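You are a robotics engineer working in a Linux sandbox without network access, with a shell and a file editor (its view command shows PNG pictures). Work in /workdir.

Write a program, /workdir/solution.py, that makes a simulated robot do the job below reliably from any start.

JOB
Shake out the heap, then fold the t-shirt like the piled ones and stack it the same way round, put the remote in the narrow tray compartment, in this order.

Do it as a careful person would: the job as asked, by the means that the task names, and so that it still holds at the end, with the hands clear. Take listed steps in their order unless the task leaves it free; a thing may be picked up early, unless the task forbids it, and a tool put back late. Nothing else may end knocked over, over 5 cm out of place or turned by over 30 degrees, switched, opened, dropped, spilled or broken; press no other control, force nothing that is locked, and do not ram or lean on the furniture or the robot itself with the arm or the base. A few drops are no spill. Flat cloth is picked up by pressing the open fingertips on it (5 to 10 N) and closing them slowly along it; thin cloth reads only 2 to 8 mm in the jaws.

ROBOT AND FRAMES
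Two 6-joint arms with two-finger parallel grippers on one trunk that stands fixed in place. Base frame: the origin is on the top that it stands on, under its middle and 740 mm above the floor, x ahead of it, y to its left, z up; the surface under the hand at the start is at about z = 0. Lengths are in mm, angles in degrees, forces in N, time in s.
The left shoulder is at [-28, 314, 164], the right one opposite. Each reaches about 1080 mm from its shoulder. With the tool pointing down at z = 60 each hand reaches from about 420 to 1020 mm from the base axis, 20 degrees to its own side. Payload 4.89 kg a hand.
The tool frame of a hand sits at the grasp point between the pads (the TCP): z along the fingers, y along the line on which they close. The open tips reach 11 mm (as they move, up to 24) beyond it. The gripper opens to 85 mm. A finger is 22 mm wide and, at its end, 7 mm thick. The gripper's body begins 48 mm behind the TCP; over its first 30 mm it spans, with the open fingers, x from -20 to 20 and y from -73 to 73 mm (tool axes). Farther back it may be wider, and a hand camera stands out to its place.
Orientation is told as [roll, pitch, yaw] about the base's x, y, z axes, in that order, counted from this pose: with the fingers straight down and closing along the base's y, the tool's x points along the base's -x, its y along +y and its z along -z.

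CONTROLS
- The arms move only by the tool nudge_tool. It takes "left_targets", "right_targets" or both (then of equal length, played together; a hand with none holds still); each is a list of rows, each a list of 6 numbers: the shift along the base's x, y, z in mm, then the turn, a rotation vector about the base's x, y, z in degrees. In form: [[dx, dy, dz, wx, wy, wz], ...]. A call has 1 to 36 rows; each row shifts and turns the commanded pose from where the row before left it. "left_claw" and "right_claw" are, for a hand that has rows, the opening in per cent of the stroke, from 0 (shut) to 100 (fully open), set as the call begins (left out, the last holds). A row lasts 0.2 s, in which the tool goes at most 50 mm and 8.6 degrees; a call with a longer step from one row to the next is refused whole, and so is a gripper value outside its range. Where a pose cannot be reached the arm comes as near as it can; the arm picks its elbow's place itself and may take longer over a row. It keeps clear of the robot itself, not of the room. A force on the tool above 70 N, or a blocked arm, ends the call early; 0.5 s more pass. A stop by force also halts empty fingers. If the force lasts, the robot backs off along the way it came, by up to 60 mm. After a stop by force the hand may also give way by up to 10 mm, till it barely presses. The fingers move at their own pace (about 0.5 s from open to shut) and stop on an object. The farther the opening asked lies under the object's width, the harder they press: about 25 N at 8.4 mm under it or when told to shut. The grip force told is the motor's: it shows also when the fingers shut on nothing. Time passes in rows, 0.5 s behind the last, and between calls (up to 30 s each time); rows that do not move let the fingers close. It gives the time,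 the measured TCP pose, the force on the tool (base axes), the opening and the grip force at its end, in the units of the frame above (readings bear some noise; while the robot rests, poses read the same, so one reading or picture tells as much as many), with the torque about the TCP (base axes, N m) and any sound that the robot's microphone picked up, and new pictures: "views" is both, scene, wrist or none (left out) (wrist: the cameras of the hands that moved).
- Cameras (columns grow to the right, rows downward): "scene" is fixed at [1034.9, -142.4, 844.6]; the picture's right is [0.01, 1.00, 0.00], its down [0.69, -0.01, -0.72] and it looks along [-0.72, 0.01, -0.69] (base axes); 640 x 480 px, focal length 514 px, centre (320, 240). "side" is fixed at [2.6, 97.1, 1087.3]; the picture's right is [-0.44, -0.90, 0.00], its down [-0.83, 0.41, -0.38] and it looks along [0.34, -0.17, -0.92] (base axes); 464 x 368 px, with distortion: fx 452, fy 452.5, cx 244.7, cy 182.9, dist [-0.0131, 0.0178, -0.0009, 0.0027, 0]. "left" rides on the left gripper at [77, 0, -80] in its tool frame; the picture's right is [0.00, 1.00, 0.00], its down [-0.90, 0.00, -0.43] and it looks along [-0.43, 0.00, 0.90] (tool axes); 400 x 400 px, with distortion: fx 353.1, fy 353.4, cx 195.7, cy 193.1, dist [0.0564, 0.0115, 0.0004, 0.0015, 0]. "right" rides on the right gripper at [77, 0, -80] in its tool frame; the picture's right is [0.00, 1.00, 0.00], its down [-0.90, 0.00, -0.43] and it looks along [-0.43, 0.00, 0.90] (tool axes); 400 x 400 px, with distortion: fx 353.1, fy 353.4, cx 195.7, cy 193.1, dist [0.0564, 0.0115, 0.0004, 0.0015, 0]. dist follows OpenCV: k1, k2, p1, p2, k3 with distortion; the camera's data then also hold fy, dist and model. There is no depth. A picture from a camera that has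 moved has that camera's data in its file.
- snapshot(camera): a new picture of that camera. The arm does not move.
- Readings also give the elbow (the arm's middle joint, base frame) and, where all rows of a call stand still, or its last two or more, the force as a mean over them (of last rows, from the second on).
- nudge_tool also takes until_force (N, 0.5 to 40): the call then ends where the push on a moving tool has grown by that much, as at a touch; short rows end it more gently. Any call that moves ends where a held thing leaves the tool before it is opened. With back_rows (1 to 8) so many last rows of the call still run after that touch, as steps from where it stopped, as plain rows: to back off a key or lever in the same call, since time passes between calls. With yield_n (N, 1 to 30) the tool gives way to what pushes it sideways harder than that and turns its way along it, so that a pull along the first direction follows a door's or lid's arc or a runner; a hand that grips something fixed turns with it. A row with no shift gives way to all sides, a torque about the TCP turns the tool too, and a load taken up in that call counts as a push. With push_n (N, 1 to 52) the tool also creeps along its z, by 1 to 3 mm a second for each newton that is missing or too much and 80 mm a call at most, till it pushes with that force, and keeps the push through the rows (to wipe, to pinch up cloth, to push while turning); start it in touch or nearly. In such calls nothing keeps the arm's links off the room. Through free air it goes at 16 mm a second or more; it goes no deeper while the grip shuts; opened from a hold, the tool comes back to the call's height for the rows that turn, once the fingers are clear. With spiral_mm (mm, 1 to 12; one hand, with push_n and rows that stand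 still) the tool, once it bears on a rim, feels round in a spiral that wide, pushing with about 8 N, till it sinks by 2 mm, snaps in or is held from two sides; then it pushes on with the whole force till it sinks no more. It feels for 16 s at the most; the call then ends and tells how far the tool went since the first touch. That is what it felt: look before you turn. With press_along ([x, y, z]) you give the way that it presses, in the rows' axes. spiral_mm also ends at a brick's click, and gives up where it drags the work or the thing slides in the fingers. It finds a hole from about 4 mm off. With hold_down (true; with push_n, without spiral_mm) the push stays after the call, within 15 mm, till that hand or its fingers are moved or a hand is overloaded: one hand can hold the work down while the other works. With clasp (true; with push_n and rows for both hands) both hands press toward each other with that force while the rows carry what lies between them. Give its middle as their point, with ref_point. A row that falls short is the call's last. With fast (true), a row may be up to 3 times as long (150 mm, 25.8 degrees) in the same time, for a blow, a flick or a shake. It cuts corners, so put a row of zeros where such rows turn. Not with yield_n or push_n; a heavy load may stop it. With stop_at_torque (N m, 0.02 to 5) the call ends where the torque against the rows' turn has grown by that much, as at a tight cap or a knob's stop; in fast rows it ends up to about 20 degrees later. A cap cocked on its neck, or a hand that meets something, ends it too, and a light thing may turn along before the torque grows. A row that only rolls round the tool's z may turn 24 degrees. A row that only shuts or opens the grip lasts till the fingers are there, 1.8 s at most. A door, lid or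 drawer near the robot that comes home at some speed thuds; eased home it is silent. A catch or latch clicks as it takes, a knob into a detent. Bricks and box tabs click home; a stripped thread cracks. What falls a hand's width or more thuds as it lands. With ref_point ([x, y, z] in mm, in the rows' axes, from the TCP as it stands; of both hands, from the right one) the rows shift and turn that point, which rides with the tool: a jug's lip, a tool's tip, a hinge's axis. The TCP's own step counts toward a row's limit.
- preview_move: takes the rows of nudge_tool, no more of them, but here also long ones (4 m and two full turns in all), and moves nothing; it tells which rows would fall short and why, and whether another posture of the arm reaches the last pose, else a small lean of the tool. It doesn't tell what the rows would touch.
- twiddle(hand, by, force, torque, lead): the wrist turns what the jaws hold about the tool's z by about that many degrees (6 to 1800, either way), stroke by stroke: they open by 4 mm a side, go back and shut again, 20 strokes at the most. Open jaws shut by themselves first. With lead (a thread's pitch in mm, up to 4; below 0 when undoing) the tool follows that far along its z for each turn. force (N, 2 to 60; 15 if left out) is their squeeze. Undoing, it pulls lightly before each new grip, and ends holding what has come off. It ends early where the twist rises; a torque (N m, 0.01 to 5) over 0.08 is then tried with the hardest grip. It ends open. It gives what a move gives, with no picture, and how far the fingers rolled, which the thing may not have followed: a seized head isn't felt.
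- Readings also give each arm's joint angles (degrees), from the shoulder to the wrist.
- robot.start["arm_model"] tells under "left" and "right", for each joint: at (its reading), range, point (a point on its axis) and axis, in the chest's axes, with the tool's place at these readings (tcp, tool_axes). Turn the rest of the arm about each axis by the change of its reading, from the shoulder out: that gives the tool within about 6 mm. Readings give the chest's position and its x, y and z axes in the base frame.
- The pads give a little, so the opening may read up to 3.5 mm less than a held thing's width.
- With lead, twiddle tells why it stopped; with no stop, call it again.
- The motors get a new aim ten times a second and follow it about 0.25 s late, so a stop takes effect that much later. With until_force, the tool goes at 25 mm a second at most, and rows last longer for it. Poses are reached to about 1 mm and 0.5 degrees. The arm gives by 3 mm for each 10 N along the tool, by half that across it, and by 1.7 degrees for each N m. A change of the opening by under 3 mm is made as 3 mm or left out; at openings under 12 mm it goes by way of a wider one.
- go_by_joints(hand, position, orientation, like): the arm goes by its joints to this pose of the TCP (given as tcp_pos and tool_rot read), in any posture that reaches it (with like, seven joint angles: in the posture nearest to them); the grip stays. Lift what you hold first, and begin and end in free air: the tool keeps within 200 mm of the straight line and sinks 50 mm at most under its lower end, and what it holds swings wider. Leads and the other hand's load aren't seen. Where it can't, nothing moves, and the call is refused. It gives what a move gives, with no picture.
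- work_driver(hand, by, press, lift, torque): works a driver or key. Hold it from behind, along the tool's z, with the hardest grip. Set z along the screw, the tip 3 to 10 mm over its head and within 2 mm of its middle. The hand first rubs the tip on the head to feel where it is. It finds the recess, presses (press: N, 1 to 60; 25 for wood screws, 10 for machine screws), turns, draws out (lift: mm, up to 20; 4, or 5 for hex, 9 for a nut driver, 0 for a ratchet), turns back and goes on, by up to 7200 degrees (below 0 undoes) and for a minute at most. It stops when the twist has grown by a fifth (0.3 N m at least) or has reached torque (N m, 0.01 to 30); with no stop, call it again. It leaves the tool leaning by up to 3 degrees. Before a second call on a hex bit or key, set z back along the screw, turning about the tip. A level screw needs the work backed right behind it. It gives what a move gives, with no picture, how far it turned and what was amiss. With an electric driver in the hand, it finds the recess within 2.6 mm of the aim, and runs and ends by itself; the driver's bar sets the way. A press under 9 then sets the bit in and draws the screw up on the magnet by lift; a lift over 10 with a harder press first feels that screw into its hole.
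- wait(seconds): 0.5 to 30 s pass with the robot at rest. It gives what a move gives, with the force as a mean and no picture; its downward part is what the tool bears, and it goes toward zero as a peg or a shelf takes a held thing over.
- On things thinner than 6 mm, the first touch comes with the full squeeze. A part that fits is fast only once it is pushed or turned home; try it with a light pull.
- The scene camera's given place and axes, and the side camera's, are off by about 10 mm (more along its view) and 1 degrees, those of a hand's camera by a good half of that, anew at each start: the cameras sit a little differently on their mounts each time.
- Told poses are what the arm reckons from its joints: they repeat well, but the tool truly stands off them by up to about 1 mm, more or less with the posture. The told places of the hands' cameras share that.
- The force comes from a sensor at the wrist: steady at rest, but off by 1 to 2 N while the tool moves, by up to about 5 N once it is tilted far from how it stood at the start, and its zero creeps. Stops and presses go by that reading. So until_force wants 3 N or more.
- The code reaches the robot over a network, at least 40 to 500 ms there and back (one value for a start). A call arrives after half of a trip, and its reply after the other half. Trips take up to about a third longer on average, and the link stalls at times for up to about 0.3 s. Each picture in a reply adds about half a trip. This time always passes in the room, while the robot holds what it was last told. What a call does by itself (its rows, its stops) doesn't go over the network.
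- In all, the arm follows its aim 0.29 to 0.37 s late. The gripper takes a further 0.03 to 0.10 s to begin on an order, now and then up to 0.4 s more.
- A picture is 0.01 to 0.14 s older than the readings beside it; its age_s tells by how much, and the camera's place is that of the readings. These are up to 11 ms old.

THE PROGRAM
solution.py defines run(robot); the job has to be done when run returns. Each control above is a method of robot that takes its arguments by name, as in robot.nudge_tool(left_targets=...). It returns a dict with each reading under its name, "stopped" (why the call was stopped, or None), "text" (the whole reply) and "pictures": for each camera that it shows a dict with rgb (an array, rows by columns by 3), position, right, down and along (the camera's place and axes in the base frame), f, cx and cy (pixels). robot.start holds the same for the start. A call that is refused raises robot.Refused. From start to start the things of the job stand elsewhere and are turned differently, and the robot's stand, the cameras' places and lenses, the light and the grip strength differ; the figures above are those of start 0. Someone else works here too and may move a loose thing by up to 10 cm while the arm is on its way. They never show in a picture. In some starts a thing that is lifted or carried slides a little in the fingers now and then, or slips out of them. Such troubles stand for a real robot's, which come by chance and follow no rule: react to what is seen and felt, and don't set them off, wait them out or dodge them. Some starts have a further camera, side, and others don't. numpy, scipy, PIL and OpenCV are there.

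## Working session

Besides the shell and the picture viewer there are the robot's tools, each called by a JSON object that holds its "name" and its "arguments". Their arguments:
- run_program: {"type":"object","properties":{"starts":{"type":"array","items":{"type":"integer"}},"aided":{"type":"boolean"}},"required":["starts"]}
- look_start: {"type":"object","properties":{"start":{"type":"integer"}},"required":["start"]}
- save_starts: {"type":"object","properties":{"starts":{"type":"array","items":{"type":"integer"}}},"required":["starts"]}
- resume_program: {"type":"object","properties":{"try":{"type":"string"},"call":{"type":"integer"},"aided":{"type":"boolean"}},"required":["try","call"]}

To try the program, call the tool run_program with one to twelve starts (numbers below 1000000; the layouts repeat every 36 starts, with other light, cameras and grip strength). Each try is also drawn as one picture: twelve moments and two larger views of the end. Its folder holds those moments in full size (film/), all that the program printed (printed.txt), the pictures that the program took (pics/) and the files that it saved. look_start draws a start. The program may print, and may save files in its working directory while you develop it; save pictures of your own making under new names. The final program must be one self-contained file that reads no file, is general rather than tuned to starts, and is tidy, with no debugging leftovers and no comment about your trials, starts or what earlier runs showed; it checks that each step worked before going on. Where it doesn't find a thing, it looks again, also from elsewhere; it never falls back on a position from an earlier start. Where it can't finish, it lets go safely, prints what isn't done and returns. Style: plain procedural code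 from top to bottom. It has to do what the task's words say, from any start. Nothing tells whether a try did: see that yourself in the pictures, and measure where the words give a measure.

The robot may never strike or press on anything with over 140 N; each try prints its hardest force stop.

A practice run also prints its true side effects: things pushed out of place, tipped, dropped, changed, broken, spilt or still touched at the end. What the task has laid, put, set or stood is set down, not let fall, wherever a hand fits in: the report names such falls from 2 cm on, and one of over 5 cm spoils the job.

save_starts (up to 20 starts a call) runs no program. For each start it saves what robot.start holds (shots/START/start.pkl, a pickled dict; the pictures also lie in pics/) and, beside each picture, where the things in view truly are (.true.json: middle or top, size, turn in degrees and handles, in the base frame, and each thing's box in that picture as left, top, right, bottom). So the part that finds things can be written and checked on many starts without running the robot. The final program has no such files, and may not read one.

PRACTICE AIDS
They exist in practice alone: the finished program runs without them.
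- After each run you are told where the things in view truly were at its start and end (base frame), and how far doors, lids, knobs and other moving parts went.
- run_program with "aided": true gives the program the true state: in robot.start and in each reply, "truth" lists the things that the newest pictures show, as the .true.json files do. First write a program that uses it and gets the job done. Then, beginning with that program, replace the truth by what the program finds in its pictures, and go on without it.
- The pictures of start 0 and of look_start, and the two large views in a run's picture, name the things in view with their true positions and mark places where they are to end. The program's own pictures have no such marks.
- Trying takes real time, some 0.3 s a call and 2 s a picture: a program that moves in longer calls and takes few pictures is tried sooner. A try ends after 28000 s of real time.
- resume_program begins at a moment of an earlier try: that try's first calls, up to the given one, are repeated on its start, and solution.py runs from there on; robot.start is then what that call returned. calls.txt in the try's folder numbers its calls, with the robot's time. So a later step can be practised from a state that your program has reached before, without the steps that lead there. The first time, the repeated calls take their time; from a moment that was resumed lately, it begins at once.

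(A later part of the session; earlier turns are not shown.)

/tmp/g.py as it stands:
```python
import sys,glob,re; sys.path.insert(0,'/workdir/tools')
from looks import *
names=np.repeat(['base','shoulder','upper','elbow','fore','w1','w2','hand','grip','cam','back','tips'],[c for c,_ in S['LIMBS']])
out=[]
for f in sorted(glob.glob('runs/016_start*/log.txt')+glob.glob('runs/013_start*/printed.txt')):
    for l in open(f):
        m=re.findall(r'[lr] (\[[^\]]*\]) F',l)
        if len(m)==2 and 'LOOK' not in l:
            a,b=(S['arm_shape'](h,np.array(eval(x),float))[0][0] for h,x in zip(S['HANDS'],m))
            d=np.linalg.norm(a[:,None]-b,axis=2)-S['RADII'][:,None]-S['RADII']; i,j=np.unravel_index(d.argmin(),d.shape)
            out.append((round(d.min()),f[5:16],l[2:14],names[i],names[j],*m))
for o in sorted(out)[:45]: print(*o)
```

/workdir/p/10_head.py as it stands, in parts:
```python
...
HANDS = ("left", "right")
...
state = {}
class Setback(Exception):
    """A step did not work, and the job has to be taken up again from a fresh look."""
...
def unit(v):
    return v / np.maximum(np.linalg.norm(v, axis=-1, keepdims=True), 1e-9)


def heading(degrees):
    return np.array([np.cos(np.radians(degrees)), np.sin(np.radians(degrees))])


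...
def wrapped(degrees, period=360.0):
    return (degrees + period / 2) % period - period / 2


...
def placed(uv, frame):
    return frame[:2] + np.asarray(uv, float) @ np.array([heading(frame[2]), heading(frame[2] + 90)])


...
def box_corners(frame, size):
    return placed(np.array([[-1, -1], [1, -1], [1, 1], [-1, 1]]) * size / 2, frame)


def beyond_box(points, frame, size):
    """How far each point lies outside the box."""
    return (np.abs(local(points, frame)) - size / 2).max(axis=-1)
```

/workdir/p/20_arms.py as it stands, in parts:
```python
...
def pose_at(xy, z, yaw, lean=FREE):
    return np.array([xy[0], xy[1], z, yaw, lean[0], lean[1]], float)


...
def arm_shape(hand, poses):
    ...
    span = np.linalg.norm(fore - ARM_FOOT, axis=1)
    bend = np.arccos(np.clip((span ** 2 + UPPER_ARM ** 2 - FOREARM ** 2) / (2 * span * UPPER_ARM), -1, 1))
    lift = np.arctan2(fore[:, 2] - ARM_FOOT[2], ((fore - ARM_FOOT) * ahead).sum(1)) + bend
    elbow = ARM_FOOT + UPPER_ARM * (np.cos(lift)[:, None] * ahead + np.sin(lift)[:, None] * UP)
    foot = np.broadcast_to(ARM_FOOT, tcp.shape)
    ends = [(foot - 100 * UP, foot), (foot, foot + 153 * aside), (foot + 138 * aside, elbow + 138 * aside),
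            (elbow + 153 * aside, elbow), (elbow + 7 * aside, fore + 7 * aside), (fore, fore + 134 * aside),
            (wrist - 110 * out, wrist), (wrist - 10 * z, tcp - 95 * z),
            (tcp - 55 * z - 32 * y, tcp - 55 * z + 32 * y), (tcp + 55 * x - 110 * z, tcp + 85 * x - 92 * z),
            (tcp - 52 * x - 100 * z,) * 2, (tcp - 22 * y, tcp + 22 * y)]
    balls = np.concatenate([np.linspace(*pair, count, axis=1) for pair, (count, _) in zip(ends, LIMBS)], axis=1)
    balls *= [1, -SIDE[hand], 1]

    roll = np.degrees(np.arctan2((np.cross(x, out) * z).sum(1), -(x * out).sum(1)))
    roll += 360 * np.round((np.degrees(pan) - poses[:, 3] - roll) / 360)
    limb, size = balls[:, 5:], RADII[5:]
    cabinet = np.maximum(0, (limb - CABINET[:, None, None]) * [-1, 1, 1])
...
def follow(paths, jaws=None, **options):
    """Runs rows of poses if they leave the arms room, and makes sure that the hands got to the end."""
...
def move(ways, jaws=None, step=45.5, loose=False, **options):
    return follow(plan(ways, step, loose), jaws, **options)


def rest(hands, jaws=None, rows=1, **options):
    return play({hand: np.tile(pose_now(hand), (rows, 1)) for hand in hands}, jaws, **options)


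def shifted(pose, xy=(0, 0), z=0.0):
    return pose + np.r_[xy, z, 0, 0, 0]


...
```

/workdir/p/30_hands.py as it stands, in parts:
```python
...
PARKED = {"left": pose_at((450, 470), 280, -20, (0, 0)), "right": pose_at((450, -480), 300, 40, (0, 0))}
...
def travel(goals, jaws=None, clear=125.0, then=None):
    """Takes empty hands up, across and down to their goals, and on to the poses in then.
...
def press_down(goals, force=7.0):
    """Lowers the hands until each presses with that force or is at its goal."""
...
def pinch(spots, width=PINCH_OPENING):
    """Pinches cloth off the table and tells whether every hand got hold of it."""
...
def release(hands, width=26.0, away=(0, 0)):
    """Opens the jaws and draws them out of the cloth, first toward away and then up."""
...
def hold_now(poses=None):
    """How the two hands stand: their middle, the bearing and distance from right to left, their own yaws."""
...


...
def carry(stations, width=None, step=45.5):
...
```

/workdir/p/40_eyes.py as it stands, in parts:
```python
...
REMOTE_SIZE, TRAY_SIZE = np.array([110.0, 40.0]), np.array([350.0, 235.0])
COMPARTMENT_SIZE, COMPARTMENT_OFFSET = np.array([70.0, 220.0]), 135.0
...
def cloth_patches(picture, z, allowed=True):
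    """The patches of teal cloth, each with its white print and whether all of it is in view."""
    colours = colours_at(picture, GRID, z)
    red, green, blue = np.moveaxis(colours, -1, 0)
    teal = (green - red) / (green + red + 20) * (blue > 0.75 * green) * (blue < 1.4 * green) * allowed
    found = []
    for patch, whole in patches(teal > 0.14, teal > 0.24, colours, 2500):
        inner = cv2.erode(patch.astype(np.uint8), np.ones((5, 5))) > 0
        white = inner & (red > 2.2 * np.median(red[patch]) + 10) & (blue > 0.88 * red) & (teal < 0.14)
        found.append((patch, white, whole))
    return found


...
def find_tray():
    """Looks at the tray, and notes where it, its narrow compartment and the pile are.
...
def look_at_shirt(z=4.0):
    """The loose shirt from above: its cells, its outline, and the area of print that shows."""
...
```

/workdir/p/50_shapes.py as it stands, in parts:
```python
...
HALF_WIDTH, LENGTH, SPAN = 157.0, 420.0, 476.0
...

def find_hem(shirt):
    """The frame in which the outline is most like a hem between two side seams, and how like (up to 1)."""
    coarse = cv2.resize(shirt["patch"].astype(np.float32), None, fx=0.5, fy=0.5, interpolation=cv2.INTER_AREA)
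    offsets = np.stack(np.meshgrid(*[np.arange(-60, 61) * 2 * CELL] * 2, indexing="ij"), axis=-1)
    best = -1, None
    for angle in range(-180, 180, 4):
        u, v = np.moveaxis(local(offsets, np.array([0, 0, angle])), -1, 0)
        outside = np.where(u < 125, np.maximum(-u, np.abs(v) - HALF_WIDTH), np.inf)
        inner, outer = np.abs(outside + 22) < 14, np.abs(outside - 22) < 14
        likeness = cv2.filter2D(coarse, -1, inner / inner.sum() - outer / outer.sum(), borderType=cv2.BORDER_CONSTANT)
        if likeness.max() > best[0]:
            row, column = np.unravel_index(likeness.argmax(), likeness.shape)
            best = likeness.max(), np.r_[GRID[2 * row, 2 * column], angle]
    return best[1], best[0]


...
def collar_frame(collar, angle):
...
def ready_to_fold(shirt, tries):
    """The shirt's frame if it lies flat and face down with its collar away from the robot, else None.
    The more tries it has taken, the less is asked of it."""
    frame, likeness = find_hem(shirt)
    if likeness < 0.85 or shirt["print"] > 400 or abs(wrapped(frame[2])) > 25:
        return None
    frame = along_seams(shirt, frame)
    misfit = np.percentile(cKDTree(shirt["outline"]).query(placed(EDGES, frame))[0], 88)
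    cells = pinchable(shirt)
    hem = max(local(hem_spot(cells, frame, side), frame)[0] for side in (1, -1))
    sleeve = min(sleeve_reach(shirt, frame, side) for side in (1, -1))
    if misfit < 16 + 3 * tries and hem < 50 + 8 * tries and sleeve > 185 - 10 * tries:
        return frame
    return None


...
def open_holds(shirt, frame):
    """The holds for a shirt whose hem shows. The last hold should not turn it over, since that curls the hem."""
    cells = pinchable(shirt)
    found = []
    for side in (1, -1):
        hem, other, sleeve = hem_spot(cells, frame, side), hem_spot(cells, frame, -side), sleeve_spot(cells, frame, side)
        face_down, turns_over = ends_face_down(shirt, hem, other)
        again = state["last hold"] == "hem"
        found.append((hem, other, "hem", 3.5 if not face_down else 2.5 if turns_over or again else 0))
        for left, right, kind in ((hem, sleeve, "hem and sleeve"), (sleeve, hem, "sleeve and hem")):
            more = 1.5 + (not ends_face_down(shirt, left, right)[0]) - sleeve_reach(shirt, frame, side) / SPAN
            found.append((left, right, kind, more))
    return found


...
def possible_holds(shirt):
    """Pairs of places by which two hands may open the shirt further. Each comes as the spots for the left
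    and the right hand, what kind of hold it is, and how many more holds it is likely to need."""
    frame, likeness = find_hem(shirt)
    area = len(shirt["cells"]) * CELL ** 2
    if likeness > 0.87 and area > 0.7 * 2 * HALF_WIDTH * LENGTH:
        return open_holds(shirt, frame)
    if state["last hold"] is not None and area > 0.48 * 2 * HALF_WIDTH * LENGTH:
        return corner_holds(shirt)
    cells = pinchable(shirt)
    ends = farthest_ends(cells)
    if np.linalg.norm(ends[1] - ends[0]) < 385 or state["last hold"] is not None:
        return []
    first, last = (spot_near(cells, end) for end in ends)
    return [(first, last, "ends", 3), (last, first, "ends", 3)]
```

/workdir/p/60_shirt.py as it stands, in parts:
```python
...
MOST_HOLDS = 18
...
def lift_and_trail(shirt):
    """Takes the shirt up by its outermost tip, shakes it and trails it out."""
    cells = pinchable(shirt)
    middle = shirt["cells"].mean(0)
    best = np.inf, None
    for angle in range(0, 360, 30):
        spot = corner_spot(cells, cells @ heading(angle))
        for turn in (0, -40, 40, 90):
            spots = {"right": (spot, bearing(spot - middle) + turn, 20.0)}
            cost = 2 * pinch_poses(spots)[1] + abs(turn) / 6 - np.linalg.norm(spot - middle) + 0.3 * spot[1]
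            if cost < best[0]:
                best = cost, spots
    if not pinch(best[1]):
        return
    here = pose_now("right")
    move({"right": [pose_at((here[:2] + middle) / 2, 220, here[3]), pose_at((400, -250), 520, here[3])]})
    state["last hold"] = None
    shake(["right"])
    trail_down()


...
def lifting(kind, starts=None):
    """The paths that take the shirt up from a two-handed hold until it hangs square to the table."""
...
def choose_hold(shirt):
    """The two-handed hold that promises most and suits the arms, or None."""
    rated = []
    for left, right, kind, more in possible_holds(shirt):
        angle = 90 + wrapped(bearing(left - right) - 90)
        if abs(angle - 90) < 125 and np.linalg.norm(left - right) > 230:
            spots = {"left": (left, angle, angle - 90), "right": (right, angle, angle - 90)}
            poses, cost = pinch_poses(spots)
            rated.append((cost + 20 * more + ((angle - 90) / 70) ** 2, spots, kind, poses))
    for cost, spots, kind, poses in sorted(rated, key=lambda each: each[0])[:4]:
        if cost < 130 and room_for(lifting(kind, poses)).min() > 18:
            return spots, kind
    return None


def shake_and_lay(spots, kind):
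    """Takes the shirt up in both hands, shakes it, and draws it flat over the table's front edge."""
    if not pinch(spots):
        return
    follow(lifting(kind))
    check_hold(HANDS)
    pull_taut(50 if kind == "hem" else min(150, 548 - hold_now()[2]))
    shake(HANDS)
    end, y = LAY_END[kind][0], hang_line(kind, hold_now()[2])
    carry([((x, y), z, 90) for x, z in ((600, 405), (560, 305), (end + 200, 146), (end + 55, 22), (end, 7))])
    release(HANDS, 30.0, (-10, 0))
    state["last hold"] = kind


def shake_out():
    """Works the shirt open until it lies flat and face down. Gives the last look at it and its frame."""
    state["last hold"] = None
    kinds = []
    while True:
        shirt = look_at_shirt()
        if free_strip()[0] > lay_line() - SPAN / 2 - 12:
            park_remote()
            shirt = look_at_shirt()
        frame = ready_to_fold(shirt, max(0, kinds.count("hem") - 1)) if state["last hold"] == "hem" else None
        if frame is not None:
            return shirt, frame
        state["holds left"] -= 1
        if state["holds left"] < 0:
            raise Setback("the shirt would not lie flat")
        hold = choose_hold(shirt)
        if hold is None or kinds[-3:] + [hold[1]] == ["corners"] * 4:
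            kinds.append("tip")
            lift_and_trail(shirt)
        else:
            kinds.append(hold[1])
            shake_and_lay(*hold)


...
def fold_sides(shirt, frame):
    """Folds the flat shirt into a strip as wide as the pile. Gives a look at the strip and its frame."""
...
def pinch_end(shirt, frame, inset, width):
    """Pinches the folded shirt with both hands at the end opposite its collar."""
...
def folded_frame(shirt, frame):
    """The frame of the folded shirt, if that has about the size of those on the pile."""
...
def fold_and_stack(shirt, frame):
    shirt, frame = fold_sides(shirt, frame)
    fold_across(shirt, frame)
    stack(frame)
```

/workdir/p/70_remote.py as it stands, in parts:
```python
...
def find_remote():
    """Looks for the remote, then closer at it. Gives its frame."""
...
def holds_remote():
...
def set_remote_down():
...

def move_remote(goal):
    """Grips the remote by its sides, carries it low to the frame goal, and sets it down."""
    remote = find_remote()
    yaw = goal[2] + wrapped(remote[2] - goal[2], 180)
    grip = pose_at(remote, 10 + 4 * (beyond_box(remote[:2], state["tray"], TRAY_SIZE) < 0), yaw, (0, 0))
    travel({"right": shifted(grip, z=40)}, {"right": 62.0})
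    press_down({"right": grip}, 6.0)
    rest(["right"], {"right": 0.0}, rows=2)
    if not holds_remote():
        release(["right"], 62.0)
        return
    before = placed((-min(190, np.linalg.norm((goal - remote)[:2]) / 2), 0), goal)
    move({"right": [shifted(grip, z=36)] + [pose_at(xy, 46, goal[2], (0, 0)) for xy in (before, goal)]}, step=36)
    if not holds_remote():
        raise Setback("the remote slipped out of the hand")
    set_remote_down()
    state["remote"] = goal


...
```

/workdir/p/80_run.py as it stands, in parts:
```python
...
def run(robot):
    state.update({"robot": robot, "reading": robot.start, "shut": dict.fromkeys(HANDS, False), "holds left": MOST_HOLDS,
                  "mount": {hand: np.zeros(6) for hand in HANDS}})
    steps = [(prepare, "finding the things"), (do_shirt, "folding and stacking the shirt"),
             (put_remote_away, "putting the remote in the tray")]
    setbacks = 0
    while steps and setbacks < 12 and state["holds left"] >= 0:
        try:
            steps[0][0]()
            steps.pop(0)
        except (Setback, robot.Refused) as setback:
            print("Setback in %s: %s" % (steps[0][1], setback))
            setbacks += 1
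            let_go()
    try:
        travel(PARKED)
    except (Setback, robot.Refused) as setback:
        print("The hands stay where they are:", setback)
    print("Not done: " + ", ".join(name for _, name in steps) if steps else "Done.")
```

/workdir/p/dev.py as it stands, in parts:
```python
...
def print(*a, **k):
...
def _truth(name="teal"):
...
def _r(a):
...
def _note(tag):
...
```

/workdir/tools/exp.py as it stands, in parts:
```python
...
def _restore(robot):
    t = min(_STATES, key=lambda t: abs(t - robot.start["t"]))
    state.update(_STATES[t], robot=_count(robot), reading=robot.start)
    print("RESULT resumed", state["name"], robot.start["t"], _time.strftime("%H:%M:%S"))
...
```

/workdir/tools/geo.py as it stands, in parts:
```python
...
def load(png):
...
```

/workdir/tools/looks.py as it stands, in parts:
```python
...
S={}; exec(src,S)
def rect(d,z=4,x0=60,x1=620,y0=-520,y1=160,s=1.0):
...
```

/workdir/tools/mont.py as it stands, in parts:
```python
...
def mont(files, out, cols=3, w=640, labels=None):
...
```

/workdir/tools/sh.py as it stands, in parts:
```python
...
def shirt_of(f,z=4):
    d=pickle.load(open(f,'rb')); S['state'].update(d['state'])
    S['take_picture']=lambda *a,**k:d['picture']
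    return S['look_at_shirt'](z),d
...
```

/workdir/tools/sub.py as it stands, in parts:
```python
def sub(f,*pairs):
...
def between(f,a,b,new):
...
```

```bash
cd /workdir && python3 tools/zoom.py viz/a.png 280 7 10 120 610 -320 -40 runs/016_start12/look09.pkl runs/016_start{14,16,17}/look07.pkl runs/016_start18/look08.pkl runs/016_start20/look07.pkl runs/016_start21/look08.pkl runs/016_start12/look10.pkl runs/016_start{14,16,17}/look08.pkl runs/016_start18/look09.pkl runs/016_start20/look08.pkl runs/016_start21/look09.pkl; grep -E "REMOTE|remote down" runs/016_start*/log.txt | cut -c10-150 | awk -F: '{print $1": "$2}' | grep -v start18 | head -70; sed -n '/FOLD SIDE 1/,$p' runs/016_start14/log.txt | grep -E "pinch|release" | cut -c1-200
```

```text
start12/log.txt:    REMOTE [ 435.7 -479.3   78.7] [([435.0, -480.0, 13.0], 79.0)]
start12/log.txt:    REMOTE [ 435.7 -479.3   78.7] [([435.0, -480.0, 13.0], 79.0)]
start12/log.txt:   remote down    c=44 t=92 w=124 | l [450, 470, 280, -20, 0, 0] F=[0, 0, 0] o=85.0 g=0 | r [430, -570, 46, 90, 0, 0] F=[0, 0,
start12/log.txt:    REMOTE [ 432. -571.   90.] [([431.0, -571.0, 13.0], 90.0)]
start12/log.txt:    REMOTE [ 431. -570.   90.] [([431.0, -571.0, 13.0], 90.0)]
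start12/log.txt:   remote down    c=170 t=426 w=2182 | l [450, 471, 280, -20, 0, 0] F=[0, 0, 1] o=85.0 g=0 | r [458, 260, 46, 78, 0, 0] F=[0, 
start12/log.txt:    REMOTE [458.9 259.6  78.7] [([459.0, 259.0, 17.0], 78.0)]
start13/log.txt:    REMOTE [ 507.7 -502.9   93.6] [([508.0, -502.0, 13.0], 94.0)]
start14/log.txt:    REMOTE [ 438.8 -482.   119.1] [([440.0, -481.0, 13.0], 119.0)]
start14/log.txt:    REMOTE [ 439.  -482.4  119.1] [([440.0, -481.0, 13.0], 119.0)]
start14/log.txt:   remote down    c=137 t=366 w=1840 | l [450, 470, 280, -20, 0, 0] F=[0, 0, 0] o=85.2 g=0 | r [490, 256, 46, 88, 1, 0] F=[0, 
start14/log.txt:    REMOTE [489. 256.  90.] [([490.0, 256.0, 17.0], 88.0)]
start15/log.txt:    REMOTE [ 482.9 -487.6  122. ] [([483.0, -488.0, 13.0], 122.0)]
start16/log.txt:    REMOTE [ 444.8 -502.2   95.7] [([449.0, -501.0, 13.0], 95.0)]
start16/log.txt:    REMOTE [ 444.5 -501.9   95.7] [([449.0, -501.0, 13.0], 95.0)]
start16/log.txt:   remote down    c=134 t=344 w=1716 | l [450, 470, 280, -20, 0, 0] F=[0, 0, 0] o=85.2 g=0 | r [470, 220, 45, 80, 0, 0] F=[-1,
start16/log.txt:    REMOTE [467.5 221.   79.7] [([470.0, 220.0, 17.0], 80.0)]
start17/log.txt:    REMOTE [ 428.9 -491.2  113.6] [([429.0, -492.0, 13.0], 114.0)]
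start17/log.txt:    REMOTE [ 338.6 -515.2  116.6] [([338.0, -516.0, 13.0], 117.0)]
start17/log.txt:   remote down    c=135 t=319 w=1751 | l [450, 470, 280, -20, 0, 0] F=[0, 0, 0] o=85.1 g=0 | r [463, 255, 46, 99, 0, 0] F=[0, 
start17/log.txt:    REMOTE [462.9 254.8  99.5] [([463.0, 254.0, 17.0], 100.0)]
start19/log.txt:    REMOTE [ 462.1 -543.8  113.2] [([463.0, -543.0, 13.0], 114.0)]
start20/log.txt:    REMOTE [ 410.3 -539.1   98.5] [([408.0, -540.0, 13.0], 99.0)]
start20/log.txt:    REMOTE [ 410.  -539.2   99.5] [([408.0, -540.0, 13.0], 99.0)]
start20/log.txt:   remote down    c=137 t=334 w=1774 | l [450, 470, 280, -20, 0, 0] F=[0, 0, -1] o=84.8 g=0 | r [484, 228, 46, 85, 0, 0] F=[0,
start20/log.txt:    REMOTE [484.5 229.   84.8] [([485.0, 228.0, 17.0], 85.0)]
start21/log.txt:    REMOTE [ 495.2 -461.4   73.3] [([495.0, -462.0, 13.0], 73.0)]
start21/log.txt:    REMOTE [ 495.3 -461.4   72.9] [([495.0, -462.0, 13.0], 73.0)]
start21/log.txt:   remote down    c=44 t=83 w=120 | l [449, 470, 280, -20, 0, 0] F=[-1, 0, 0] o=85.1 g=0 | r [429, -570, 45, 90, 0, 0] F=[0, 0
start21/log.txt:    REMOTE [ 430. -571.   90.] [([429.0, -571.0, 13.0], 90.0)]
start21/log.txt:    REMOTE [ 430. -570.   90.] [([429.0, -571.0, 13.0], 90.0)]
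start21/log.txt:    REMOTE [491.2 -55.7 100.3] [([491.0, -56.0, 13.0], 100.0)]
start21/log.txt:    REMOTE [5.108e+02 5.000e-01 9.920e+01] [([510.0, 0.0, 13.0], 99.0)]
start21/log.txt:    REMOTE [510.4   0.7  99.5] [([510.0, 0.0, 13.0], 99.0)]
start21/log.txt:    REMOTE [5.105e+02 1.000e-01 9.950e+01] [([510.0, 0.0, 13.0], 99.0)]
start21/log.txt:    REMOTE [510.4   0.6  99.5] [([510.0, 0.0, 13.0], 99.0)]
start21/log.txt:    REMOTE [510.4   0.6  99.5] [([510.0, 0.0, 13.0], 99.0)]
start21/log.txt:    REMOTE [510.4   0.7  99.5] [([510.0, 0.0, 13.0], 99.0)]
start21/log.txt:    REMOTE [5.108e+02 3.000e-01 9.950e+01] [([510.0, 0.0, 13.0], 99.0)]
start21/log.txt:    REMOTE [5.104e+02 4.000e-01 9.950e+01] [([510.0, 0.0, 13.0], 99.0)]
start21/log.txt:    REMOTE [5.108e+02 3.000e-01 9.950e+01] [([510.0, 0.0, 13.0], 99.0)]
start21/log.txt:    REMOTE [5.106e+02 4.000e-01 9.950e+01] [([510.0, 0.0, 13.0], 99.0)]
start23/log.txt:    REMOTE [ 426.7 -476.1   57.5] [([426.0, -475.0, 13.0], 57.0)]
start23/log.txt:    REMOTE [ 426.4 -475.9   57.3] [([426.0, -475.0, 13.0], 57.0)]
start23/log.txt:   remote down    c=44 t=89 w=123 | l [450, 470, 280, -20, 0, 0] F=[0, 0, 0] o=85.1 g=0 | r [430, -570, 45, 90, 0, 0] F=[0, 0,
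start23/log.txt:    REMOTE [ 431. -571.   90.] [([430.0, -570.0, 13.0], 90.0)]
  pinch True     c=92 t=240 w=1193 | l [169, -28, 3, -179, 0, 0] F=[1, -1, 5] o=2.5 g=38 | r [520, 13, 5, 1, 0, 0] F=[0, 1, 2] o=2.8 g=38 | 
  release        c=93 t=243 w=1220 | l [171, -124, 10, -179, 0, 0] F=[1, 0, 1] o=2.5 g=38 | r [521, -135, 10, 1, 0, 0] F=[0, 1, 2] o=2.8 g=38 | 
  pinch True     c=101 t=265 w=1294 | l [151, -294, 8, -181, 35, 0] F=[0, 3, 7] o=3.2 g=38 | r [465, -387, 9, 15, 34, 9] F=[0, 3, 7] o=4.0 g=38 | 
  release        c=102 t=269 w=1331 | l [152, -221, 9, -181, 19, 11] F=[0, 0, 2] o=3.2 g=38 | r [467, -153, 11, 15, 6, 11] F=[-1, -1, 5] o=4.0 g=38 | 
  pinch True     c=110 t=291 w=1428 | l [165, -118, 11, -87, -2, 45] F=[2, 1, 4] o=3.2 g=38 | r [166, -236, 9, 93, -1, 24] F=[-1, 1, 4] o=3.2 g=38 | 
  release        c=113 t=300 w=1520 | l [531, -97, 28, -87, 44, 20] F=[1, 2, -1] o=21.5 g=0 | r [544, -215, 28, 94, 46, -15] F=[1, 2, 1] o=22.0 g=0 | 
  pinch True     c=123 t=323 w=1629 | l [352, -95, 9, -89, 0, 12] F=[2, 0, 8] o=7.5 g=29 | r [363, -220, 12, 91, 0, -24] F=[0, 2, 6] o=6.8 g=32 | 
  release        c=125 t=332 w=1749 | l [402, 329, 59, -91, 26, 0] F=[-1, 0, 2] o=7.2 g=27 | r [409, 201, 62, 89, -13, -23] F=[-3, 2, 5] o=6.5 g=30 | 
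```

View /workdir/viz/a.png

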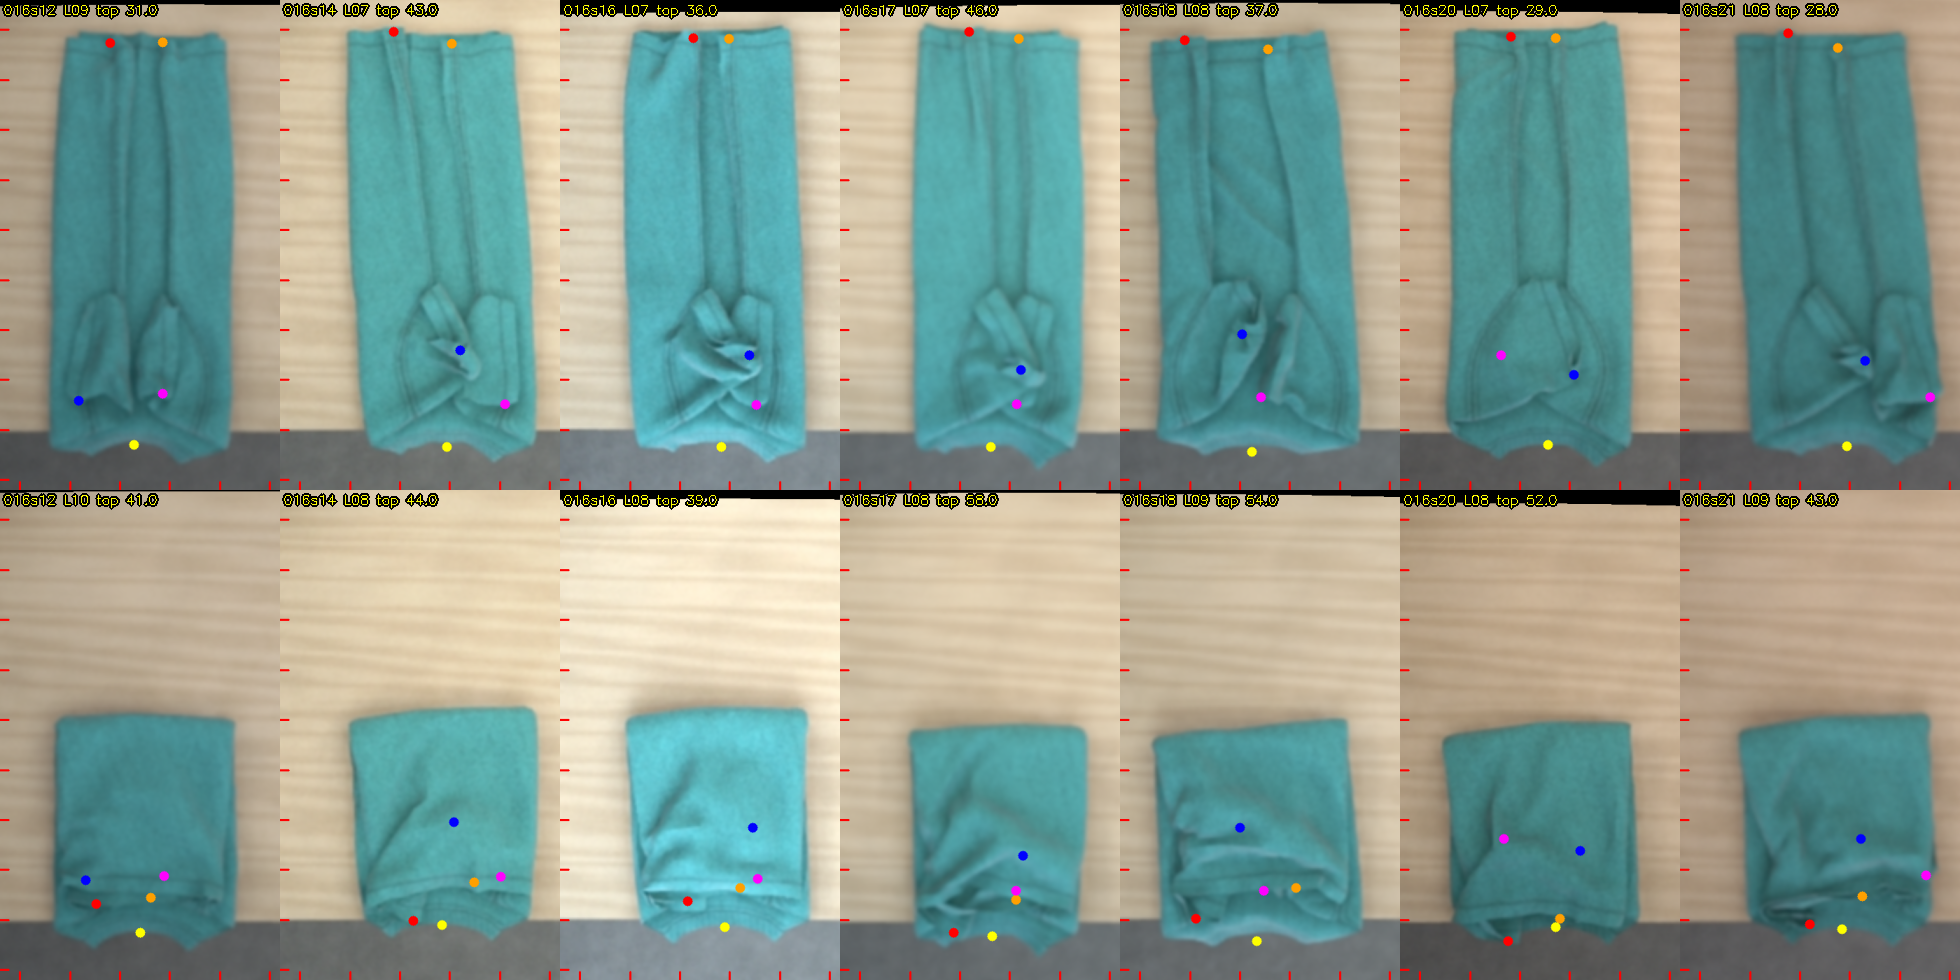

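```bash
cd /workdir && cat > /tmp/ed4.py <<'EOF'
import sys; sys.path.insert(0,'/workdir/tools')
from sub import *
sub('p/20_arms.py','(tcp - 55 * z - 32 * y, tcp - 55 * z + 32 * y)','(tcp - 58 * z - 50 * y, tcp - 58 * z + 50 * y)')
sub('p/40_eyes.py','''        white = inner & (red > 2.2 * np.median(red[patch]) + 10) & (blue > 0.88 * red) & (teal < 0.14)
''','''        tint = min(1.06, np.median(blue[patch] / green[patch].clip(1)))
        white = inner & (red > 2.2 * np.median(red[patch]) + 10) & (blue > 0.85 * tint * red) & (teal < 0.14)
''')
f='p/50_shapes.py'
sub(f,'''    for angle in range(-180, 180, 4):
''','''    expected = HEM_BEARINGS.get(state["last hold"])
    for angle in range(-180, 180, 4) if expected is None else range(expected - 40, expected + 41, 4):
''','''

def find_hem''','''HEM_BEARINGS = {"hem and sleeve": -90, "sleeve and hem": 90}


def find_hem''',
'sleeve > 185 - 10 * tries','sleeve > 172 - 5 * tries',
'if likeness > 0.87 and area > 0.7 * 2 * HALF_WIDTH * LENGTH:','if likeness > 0.87 and area > (0.55 if likeness > 0.96 else 0.7) * 2 * HALF_WIDTH * LENGTH:',
'''(hem, sleeve, "hem and sleeve"), (sleeve, hem, "sleeve and hem")):
            more = 1.5 +''','''(hem, sleeve, "hem and sleeve"), (sleeve, hem, "sleeve and hem")):
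            more = 1.5 +''')
f='p/60_shirt.py'
sub(f,'''            rated.append((cost + 20 * more + ((angle - 90) / 70) ** 2, spots, kind, poses))
''','''            failures = sum(np.abs(np.r_[left, right] - failed).max() < 25 for failed in state["failed holds"])
            rated.append((cost + 20 * more + 25 * failures + ((angle - 90) / 70) ** 2, spots, kind, poses))
''','''    if not pinch(spots):
        return
    follow(lifting(kind))
''','''    state["failed holds"].append(np.r_[spots["left"][0], spots["right"][0]])
    if not pinch(spots):
        return
    state["last hold"] = None
    follow(lifting(kind))
''','''    state["last hold"] = kind
''','''    state.update({"last hold": kind, "failed holds": []})
''','''    state["last hold"] = None
    kinds = []
''','''    kinds = []
''','''    shirt, frame = fold_sides(shirt, frame)
''','''    state["last hold"] = None
    shirt, frame = fold_sides(shirt, frame)
''')
sub('p/80_run.py','''"holds left": MOST_HOLDS,
''','''"holds left": MOST_HOLDS,
                  "last hold": None, "failed holds": [],
''')
f='p/70_remote.py'
between(f,'def move_remote',None,'''def move_remote(remote, goal):
    """Grips the remote by its sides, carries it low to the frame goal, and sets it down."""
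    yaw = goal[2] + wrapped(remote[2] - goal[2], 180)
    on_tray = beyond_box(box_corners(remote, REMOTE_SIZE), state["tray"], TRAY_SIZE).min() < 0
    grip = pose_at(remote, 14 if on_tray else 10, yaw, (0, 0))
    travel({"right": shifted(grip, z=45), "left": PARKED["left"]}, {"right": 62.0})
    press_down({"right": grip}, 6.0)
    rest(["right"], {"right": 0.0}, rows=2)
    if not holds_remote():
        release(["right"], 62.0)
        return
    before = placed((-min(215, np.linalg.norm((goal - remote)[:2]) / 2), 0), goal)
    heights = [46 if beyond_box(xy, state["tray"], TRAY_SIZE) < 85 else 22 for xy in (remote[:2], before, goal[:2])]
    way = [pose_at(remote, heights[0], yaw, (0, 0)), pose_at(before, max(heights[:2]), goal[2], (0, 0))]
    move({"right": way + [pose_at(xy, max(heights), goal[2], (0, 0)) for xy in (before, goal)]}, step=36)
    if not holds_remote():
        raise Setback("the remote slipped out of the hand")
    set_remote_down()
    state["remote"] = goal


def park_remote():
    """Makes room for the shirt."""
    move_remote(find_remote(), np.array([430.0, -570.0, 90.0]))
    find_remote()


def put_remote_away():
    for _ in range(6):
        find_tray()
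        remote, compartment = find_remote(), state["compartment"]
        if beyond_box(box_corners(remote, REMOTE_SIZE), compartment, COMPARTMENT_SIZE).max() < 3:
            return
        goal = compartment[:2] + 1.5 * unit(compartment[:2] - state["tray"][:2])
        move_remote(remote, np.r_[goal, (compartment[2] + 90) % 180])
    raise Setback("the remote would not go into its compartment")


''')
sub('tools/sh.py',"S['state'].update(d['state'])","S['state'].update({'failed holds':[],'last hold':None}); S['state'].update(d['state'])")
sub('tools/exp.py',"    state.update(_STATES[t],","    state['failed holds'] = []\n    state.update(_STATES[t],")
EOF
python3 /tmp/ed4.py; python3 /tmp/g.py | head -24; cat tools/decide.py
cat > p/e12.py <<'EOF'

def peek(tag):
    rest(HANDS, views="scene")
    _note(tag)
    t = _truth()[0]
    print("      own", _r(t["own_corners"]), "neck", _r(t["neck"]), "corners", _r(t["corners"]), "top", t["top_z"])


def run(robot):
    _restore(robot)
    pile = state["pile"]
    shirt = look_at_shirt(12.0)
    frame = folded_frame(shirt, collar_frame(np.array([570., -160]), 0))
    pinch_end(shirt, frame, 14, 46.0)
    peek("pinched")
    middle, angle, width, _ = hold_now()
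    ahead = heading(frame[2])
    across_pile = pile[2] + 90 + wrapped(angle - frame[2] - 90)
    carry([(middle + 50 * ahead, 126, angle), (middle + 130 * ahead, 226, angle)], width + 4)
    peek("half up")
    carry([(middle + 130 * ahead + (0, 30), 320, angle)])
    peek("up")
    carry([(placed((20, -120), pile), 330, across_pile), (placed((-120, 0), pile), 325, across_pile)])
    peek("over")
    for u, z in ((-118, 285), (-68, 235), (-8, 175), (62, 100), (88, 60)):
        carry([(placed((u, 0), pile), z, across_pile)], step=30)
        peek("at %d" % z)
    release(HANDS, 30.0, 8 * heading(pile[2]))
    find_tray()
    print("RESULT", _time.strftime("%H:%M:%S"))
EOF
python3 tools/exp.py p/e12.py runs/016_start14/look08.pkl
```

```text
8 016_start19 let go       grip shoulder [183, -326, 97, 72, 12, 26] [443, -409, 105, 72, 7, 31]
13 016_start15 let go       grip shoulder [189, -330, 77, 83, 7, 23] [481, -364, 57, 84, 2, 24]
14 016_start15 let go       grip shoulder [189, -330, 84, 84, 8, 23] [481, -363, 43, 84, 3, 24]
14 016_start15 let go       grip shoulder [189, -331, 81, 84, 8, 23] [480, -364, 44, 83, 3, 24]
14 016_start15 let go       grip shoulder [189, -331, 86, 83, 8, 24] [481, -364, 44, 83, 3, 24]
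18 013_start8/ pinch True   grip back [184, -115, 16, -87, -3, 45] [172, -210, 12, 109, -8, 23]
18 016_start19 let go       grip shoulder [184, -320, 121, 72, 12, 21] [443, -406, 122, 72, 7, 32]
18 016_start19 let go       grip shoulder [185, -316, 125, 71, 12, 21] [443, -406, 125, 71, 8, 31]
20 013_start0/ release      back back [475, -81, 35, -91, 35, 20] [483, -163, 34, 89, 35, -20]
20 013_start1/ pinch True   grip back [189, -138, 14, -89, -1, 45] [182, -231, 12, 106, -7, 23]
20 013_start7/ pinch True   back hand [168, -121, 15, -92, 2, 45] [167, -218, 13, 103, -6, 24]
21 016_start14 pinch True   back shoulder [151, -294, 8, -181, 35, 0] [465, -387, 9, 15, 34, 9]
22 013_start2/ pinch True   grip back [187, -127, 14, -87, -2, 45] [181, -225, 11, 108, -8, 23]
24 016_start17 pinch True   back shoulder [155, -300, 8, -197, 33, -10] [472, -396, 8, 13, 34, 8]
28 013_start7/ pinch True   back shoulder [156, -308, 10, -182, 35, -1] [426, -398, 10, 13, 44, 10]
29 016_start17 pinch True   back back [165, -112, 11, -90, 0, 45] [161, -223, 9, 90, 0, 24]
29 016_start18 pinch True   back hand [167, -138, 12, -102, 10, 44] [174, -270, 10, 108, -11, 33]
30 013_start8/ pinch True   back shoulder [157, -289, 9, -180, 35, 0] [435, -380, 10, 15, 44, 11]
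30 016_start21 pinch True   back shoulder [157, -302, 8, -178, 35, 1] [477, -390, 8, 16, 33, 10]
31 016_start12 pinch True   back shoulder [155, -304, 9, -182, 35, -1] [509, -358, 8, 14, 23, 5]
32 016_start15 pinch True   hand upper [193, -355, 6, 89, 0, 24] [465, -359, 7, 89, 0, 24]
33 013_start1/ release      back back [467, -133, 34, -88, 34, 21] [478, -225, 35, 106, 35, -19]
33 013_start5/ pinch True   hand w2 [173, -299, 9, -178, 35, 1] [480, -365, 4, 2, 12, 0]
34 016_start20 pinch True   back shoulder [157, -310, 10, -182, 45, -1] [476, -401, 4, -2, 12, 0]
import sys,re; sys.path.insert(0,'/workdir/tools')
from sh import *
import reach
out,cols,w=sys.argv[1],int(sys.argv[2]),int(sys.argv[3])
ims=[];lab=[]
for a in sys.argv[4:]:
    f,_,last=a.partition(':')
    sh,d=shirt_of(f); S['state']['reading']=reach.state['reading']
    if last or 'last hold' not in d['state']: S['state']['last hold']=None if last=='-' else last or 'corners'
    im=rect(d); h=S['choose_hold'](sh); P=lambda p:(int(p[1]+520),int(p[0]-60))
    if h:
        for hand,c in (('left',(0,255,0)),('right',(0,0,255))): cv2.circle(im,P(h[0][hand][0]),18,c,4)
    ims.append(im); lab.append(f.split('start')[1].replace('/look','L')[:-4]+' '+(h[1]+' down=%d flip=%d'%S['ends_face_down'](sh,h[0]['left'][0],h[0]['right'][0]) if h else 'None'))
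mont(ims,out,cols,w,lab)
runs/016_start14/look08.pkl call 119 t 312.1
```

{"name": "resume_program", "arguments": {"try": "016_start14", "call": 119, "aided": true}}

```text
start 14: the program ran to its end; ended at 363 s after 27 calls; force stops 0; side effects: none; picture: runs/017_start14/film.png
truly, at the start (base frame, mm): teal t-shirt middle [351.0, -204.0, 32.0], its own corners (two of the hem, then the upper outer ends) [[436.0, -189.0, 2.0], [359.0, -209.0, 1.0], [303.0, -106.0, 1.0], [408.0, -278.0, 1.0]], the middle of its top edge [261.0, -177.0, 2.0], 20% lying open; remote middle [440.0, -481.0, 13.0], turned 119.0 degrees; narrow tray compartment top [490.0, 256.0, 4.0], turned 87.0 degrees; show tray middle [355.0, 263.0, 12.0], turned 87.0 degrees
truly, at the end (base frame, mm): teal t-shirt middle [353.0, 270.0, 61.0], its own corners (two of the hem, then the upper outer ends) [[278.0, 197.0, 47.0], [295.0, 336.0, 51.0], [286.0, 334.0, 48.0], [324.0, 275.0, 56.0]], the middle of its top edge [225.0, 266.0, 47.0], 29% lying open; remote middle [440.0, -481.0, 13.0], turned 119.0 degrees; narrow tray compartment top [490.0, 256.0, 4.0], turned 87.0 degrees
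RESULT resumed 016_start14/look08.pkl 312.1 13:54:02
RESULT 14:01:00
```

```bash
cd /workdir && cut -c1-260 runs/017_start14/log.txt; python3 - <<'EOF'
import sys,glob,cv2; sys.path.insert(0,'tools')
from mont import mont
fs=sorted(glob.glob('runs/017_start14/pics/*scene.png'))[-9:]
ims=[cv2.imread(f)[90:420,(180 if i<3 else 330):(180 if i<3 else 330)+310] for i,f in enumerate(fs)]
sys.argv=['x']
from looks import rect
import pickle
d=pickle.load(open('runs/017_start14/tray01.pkl','rb')); d['truth']=[t for t in d['truth'] if 'own_corners' in t][:1]; c=d['state']['tray']
ims.append(rect(d,60,c[0]-180,c[0]+160,c[1]-160,c[1]+160,0.7))
mont(ims,'viz/a.png',5,400,[f[-13:] for f in fs]+['end'])
EOF
```

```text
RESULT resumed 016_start14/look08.pkl 312.1 13:54:02
  LOOK 1         c=2 t=315 w=1268 | l [450, 470, 281, -20, 0, 0] F=[0, -1, 0] o=85.2 g=0 | r [451, -165, 458, 0, 25, 0] F=[0, 1, 1] o=85.2 g=0 | 
      own [[551, -187, 6], [512, -126, 16], [507, -99, 12], [452, -146, 28]] neck [555, -158, 2] open 0.27 top 44.0
      area 38608 print 0
      BUNDLE [ 146.9 -162.3    0.5] size [228, 184] [[98, 90], [89, 81]] neck [[408, 1]]
  pinch True     c=6 t=326 w=1340 | l [355, -94, 9, -89, 0, 12] F=[2, 0, 8] o=7.2 g=26 | r [363, -219, 12, 91, 0, -24] F=[-1, 2, 5] o=6.0 g=38 | 
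  pinched        c=7 t=327 w=1354 | l [355, -94, 9, -89, 0, 12] F=[3, 0, 8] o=7.2 g=26 | r [363, -219, 12, 91, 0, -24] F=[-1, 2, 5] o=6.0 g=38 | 
      own [[542, -190, 6], [503, -120, 16], [498, -97, 13], [442, -145, 28]] neck [547, -159, 2] corners [[540, -237, 9], [542, -71, 3], [352, -68, 13], [358, -250, 1]] top 43.0
  half up        c=9 t=330 w=1395 | l [484, -91, 223, -89, 0, 0] F=[0, -2, 0] o=7.2 g=26 | r [493, -219, 224, 91, -6, -34] F=[1, 3, -2] o=6.0 g=38 | 
      own [[510, -201, 41], [500, -83, 66], [491, -86, 65], [507, -143, 117]] neck [480, -148, 14] corners [[544, -237, 61], [527, -52, 81], [472, -61, 49], [489, -250, 223]] top 247.0
  up             c=11 t=334 w=1421 | l [485, -61, 320, -90, 0, 0] F=[0, -2, -1] o=7.2 g=26 | r [493, -190, 320, 90, -6, -34] F=[0, 2, -2] o=6.0 g=38 | 
      own [[511, -171, 137], [503, -53, 163], [493, -55, 162], [508, -113, 213]] neck [479, -118, 110] corners [[545, -207, 156], [530, -23, 178], [476, -30, 146], [489, -221, 319]] top 344.0
  over           c=13 t=339 w=1469 | l [200, 333, 326, -92, 39, 0] F=[0, 1, -1] o=6.8 g=25 | r [203, 205, 325, 89, -13, -23] F=[0, 1, -1] o=5.5 g=38 | 
      own [[218, 203, 139], [207, 337, 167], [197, 335, 167], [212, 272, 206]] neck [180, 273, 116] corners [[258, 184, 162], [233, 369, 179], [178, 357, 137], [197, 174, 329]] top 347.0
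  at 285         c=15 t=341 w=1490 | l [202, 332, 284, -91, 39, 0] F=[0, 1, 0] o=6.8 g=24 | r [206, 204, 285, 89, -13, -22] F=[0, 2, -2] o=5.5 g=38 | 
      own [[224, 201, 99], [211, 335, 125], [202, 333, 125], [217, 270, 166]] neck [187, 271, 75] corners [[263, 182, 123], [236, 368, 138], [187, 360, 110], [200, 173, 289]] top 305.0
  at 235         c=17 t=344 w=1513 | l [251, 332, 235, -92, 39, 0] F=[0, 1, -1] o=6.8 g=25 | r [256, 204, 235, 89, -13, -22] F=[0, 2, -1] o=5.5 g=38 | 
      own [[274, 201, 50], [257, 336, 76], [248, 333, 76], [267, 269, 115]] neck [215, 270, 47] corners [[314, 182, 74], [282, 368, 88], [214, 355, 50], [222, 191, 47]] top 256.0
  at 175         c=19 t=348 w=1548 | l [312, 331, 175, -92, 26, 0] F=[0, 0, 0] o=6.8 g=25 | r [315, 203, 175, 88, -13, -23] F=[0, 2, -1] o=5.5 g=38 | 
      own [[275, 200, 47], [289, 337, 48], [277, 336, 46], [319, 276, 57]] neck [212, 267, 47] corners [[350, 176, 103], [323, 375, 75], [212, 357, 46], [234, 179, 49]] top 198.0
  at 100         c=21 t=350 w=1587 | l [382, 329, 100, -92, 26, 0] F=[0, 0, 0] o=6.8 g=25 | r [385, 200, 100, 88, -13, -23] F=[0, 1, -1] o=5.5 g=38 | 
      own [[277, 198, 47], [291, 337, 48], [281, 335, 47], [320, 276, 55]] neck [218, 266, 47] corners [[411, 180, 76], [404, 361, 71], [218, 356, 52], [238, 177, 51]] top 124.0
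  at 60          c=23 t=353 w=1621 | l [408, 328, 61, -92, 26, 0] F=[-2, 0, 5] o=7.2 g=26 | r [412, 201, 62, 88, -13, -23] F=[-1, 3, 3] o=6.0 g=38 | 
      own [[279, 197, 47], [295, 336, 52], [287, 333, 48], [325, 275, 55]] neck [225, 266, 47] corners [[431, 179, 60], [421, 360, 47], [233, 357, 51], [240, 177, 52]] top 84.0
  release        c=23 t=353 w=1621 | l [408, 328, 61, -92, 26, 0] F=[-2, 0, 5] o=7.2 g=26 | r [412, 201, 62, 88, -13, -23] F=[-1, 3, 3] o=6.0 g=38 | 
   TRAY c=27 pile [326. 269.   0.] [256. 210.] print [349. 251.] tray [354. 261.  -3.] comp [488.8 253.9  -3. ]
      true [('narrow', [490.0, 256.0, 4.0], 87.0)] [([353.0, 270.0, 61.0], [[437.0, 180.0, 55.0], [439.0, 349.0, 87.0], [227.0, 353.0, 56.0], [240.0, 177.0, 52.0]], [225.0, 266.0, 47.0])]
RESULT 14:01:00
```

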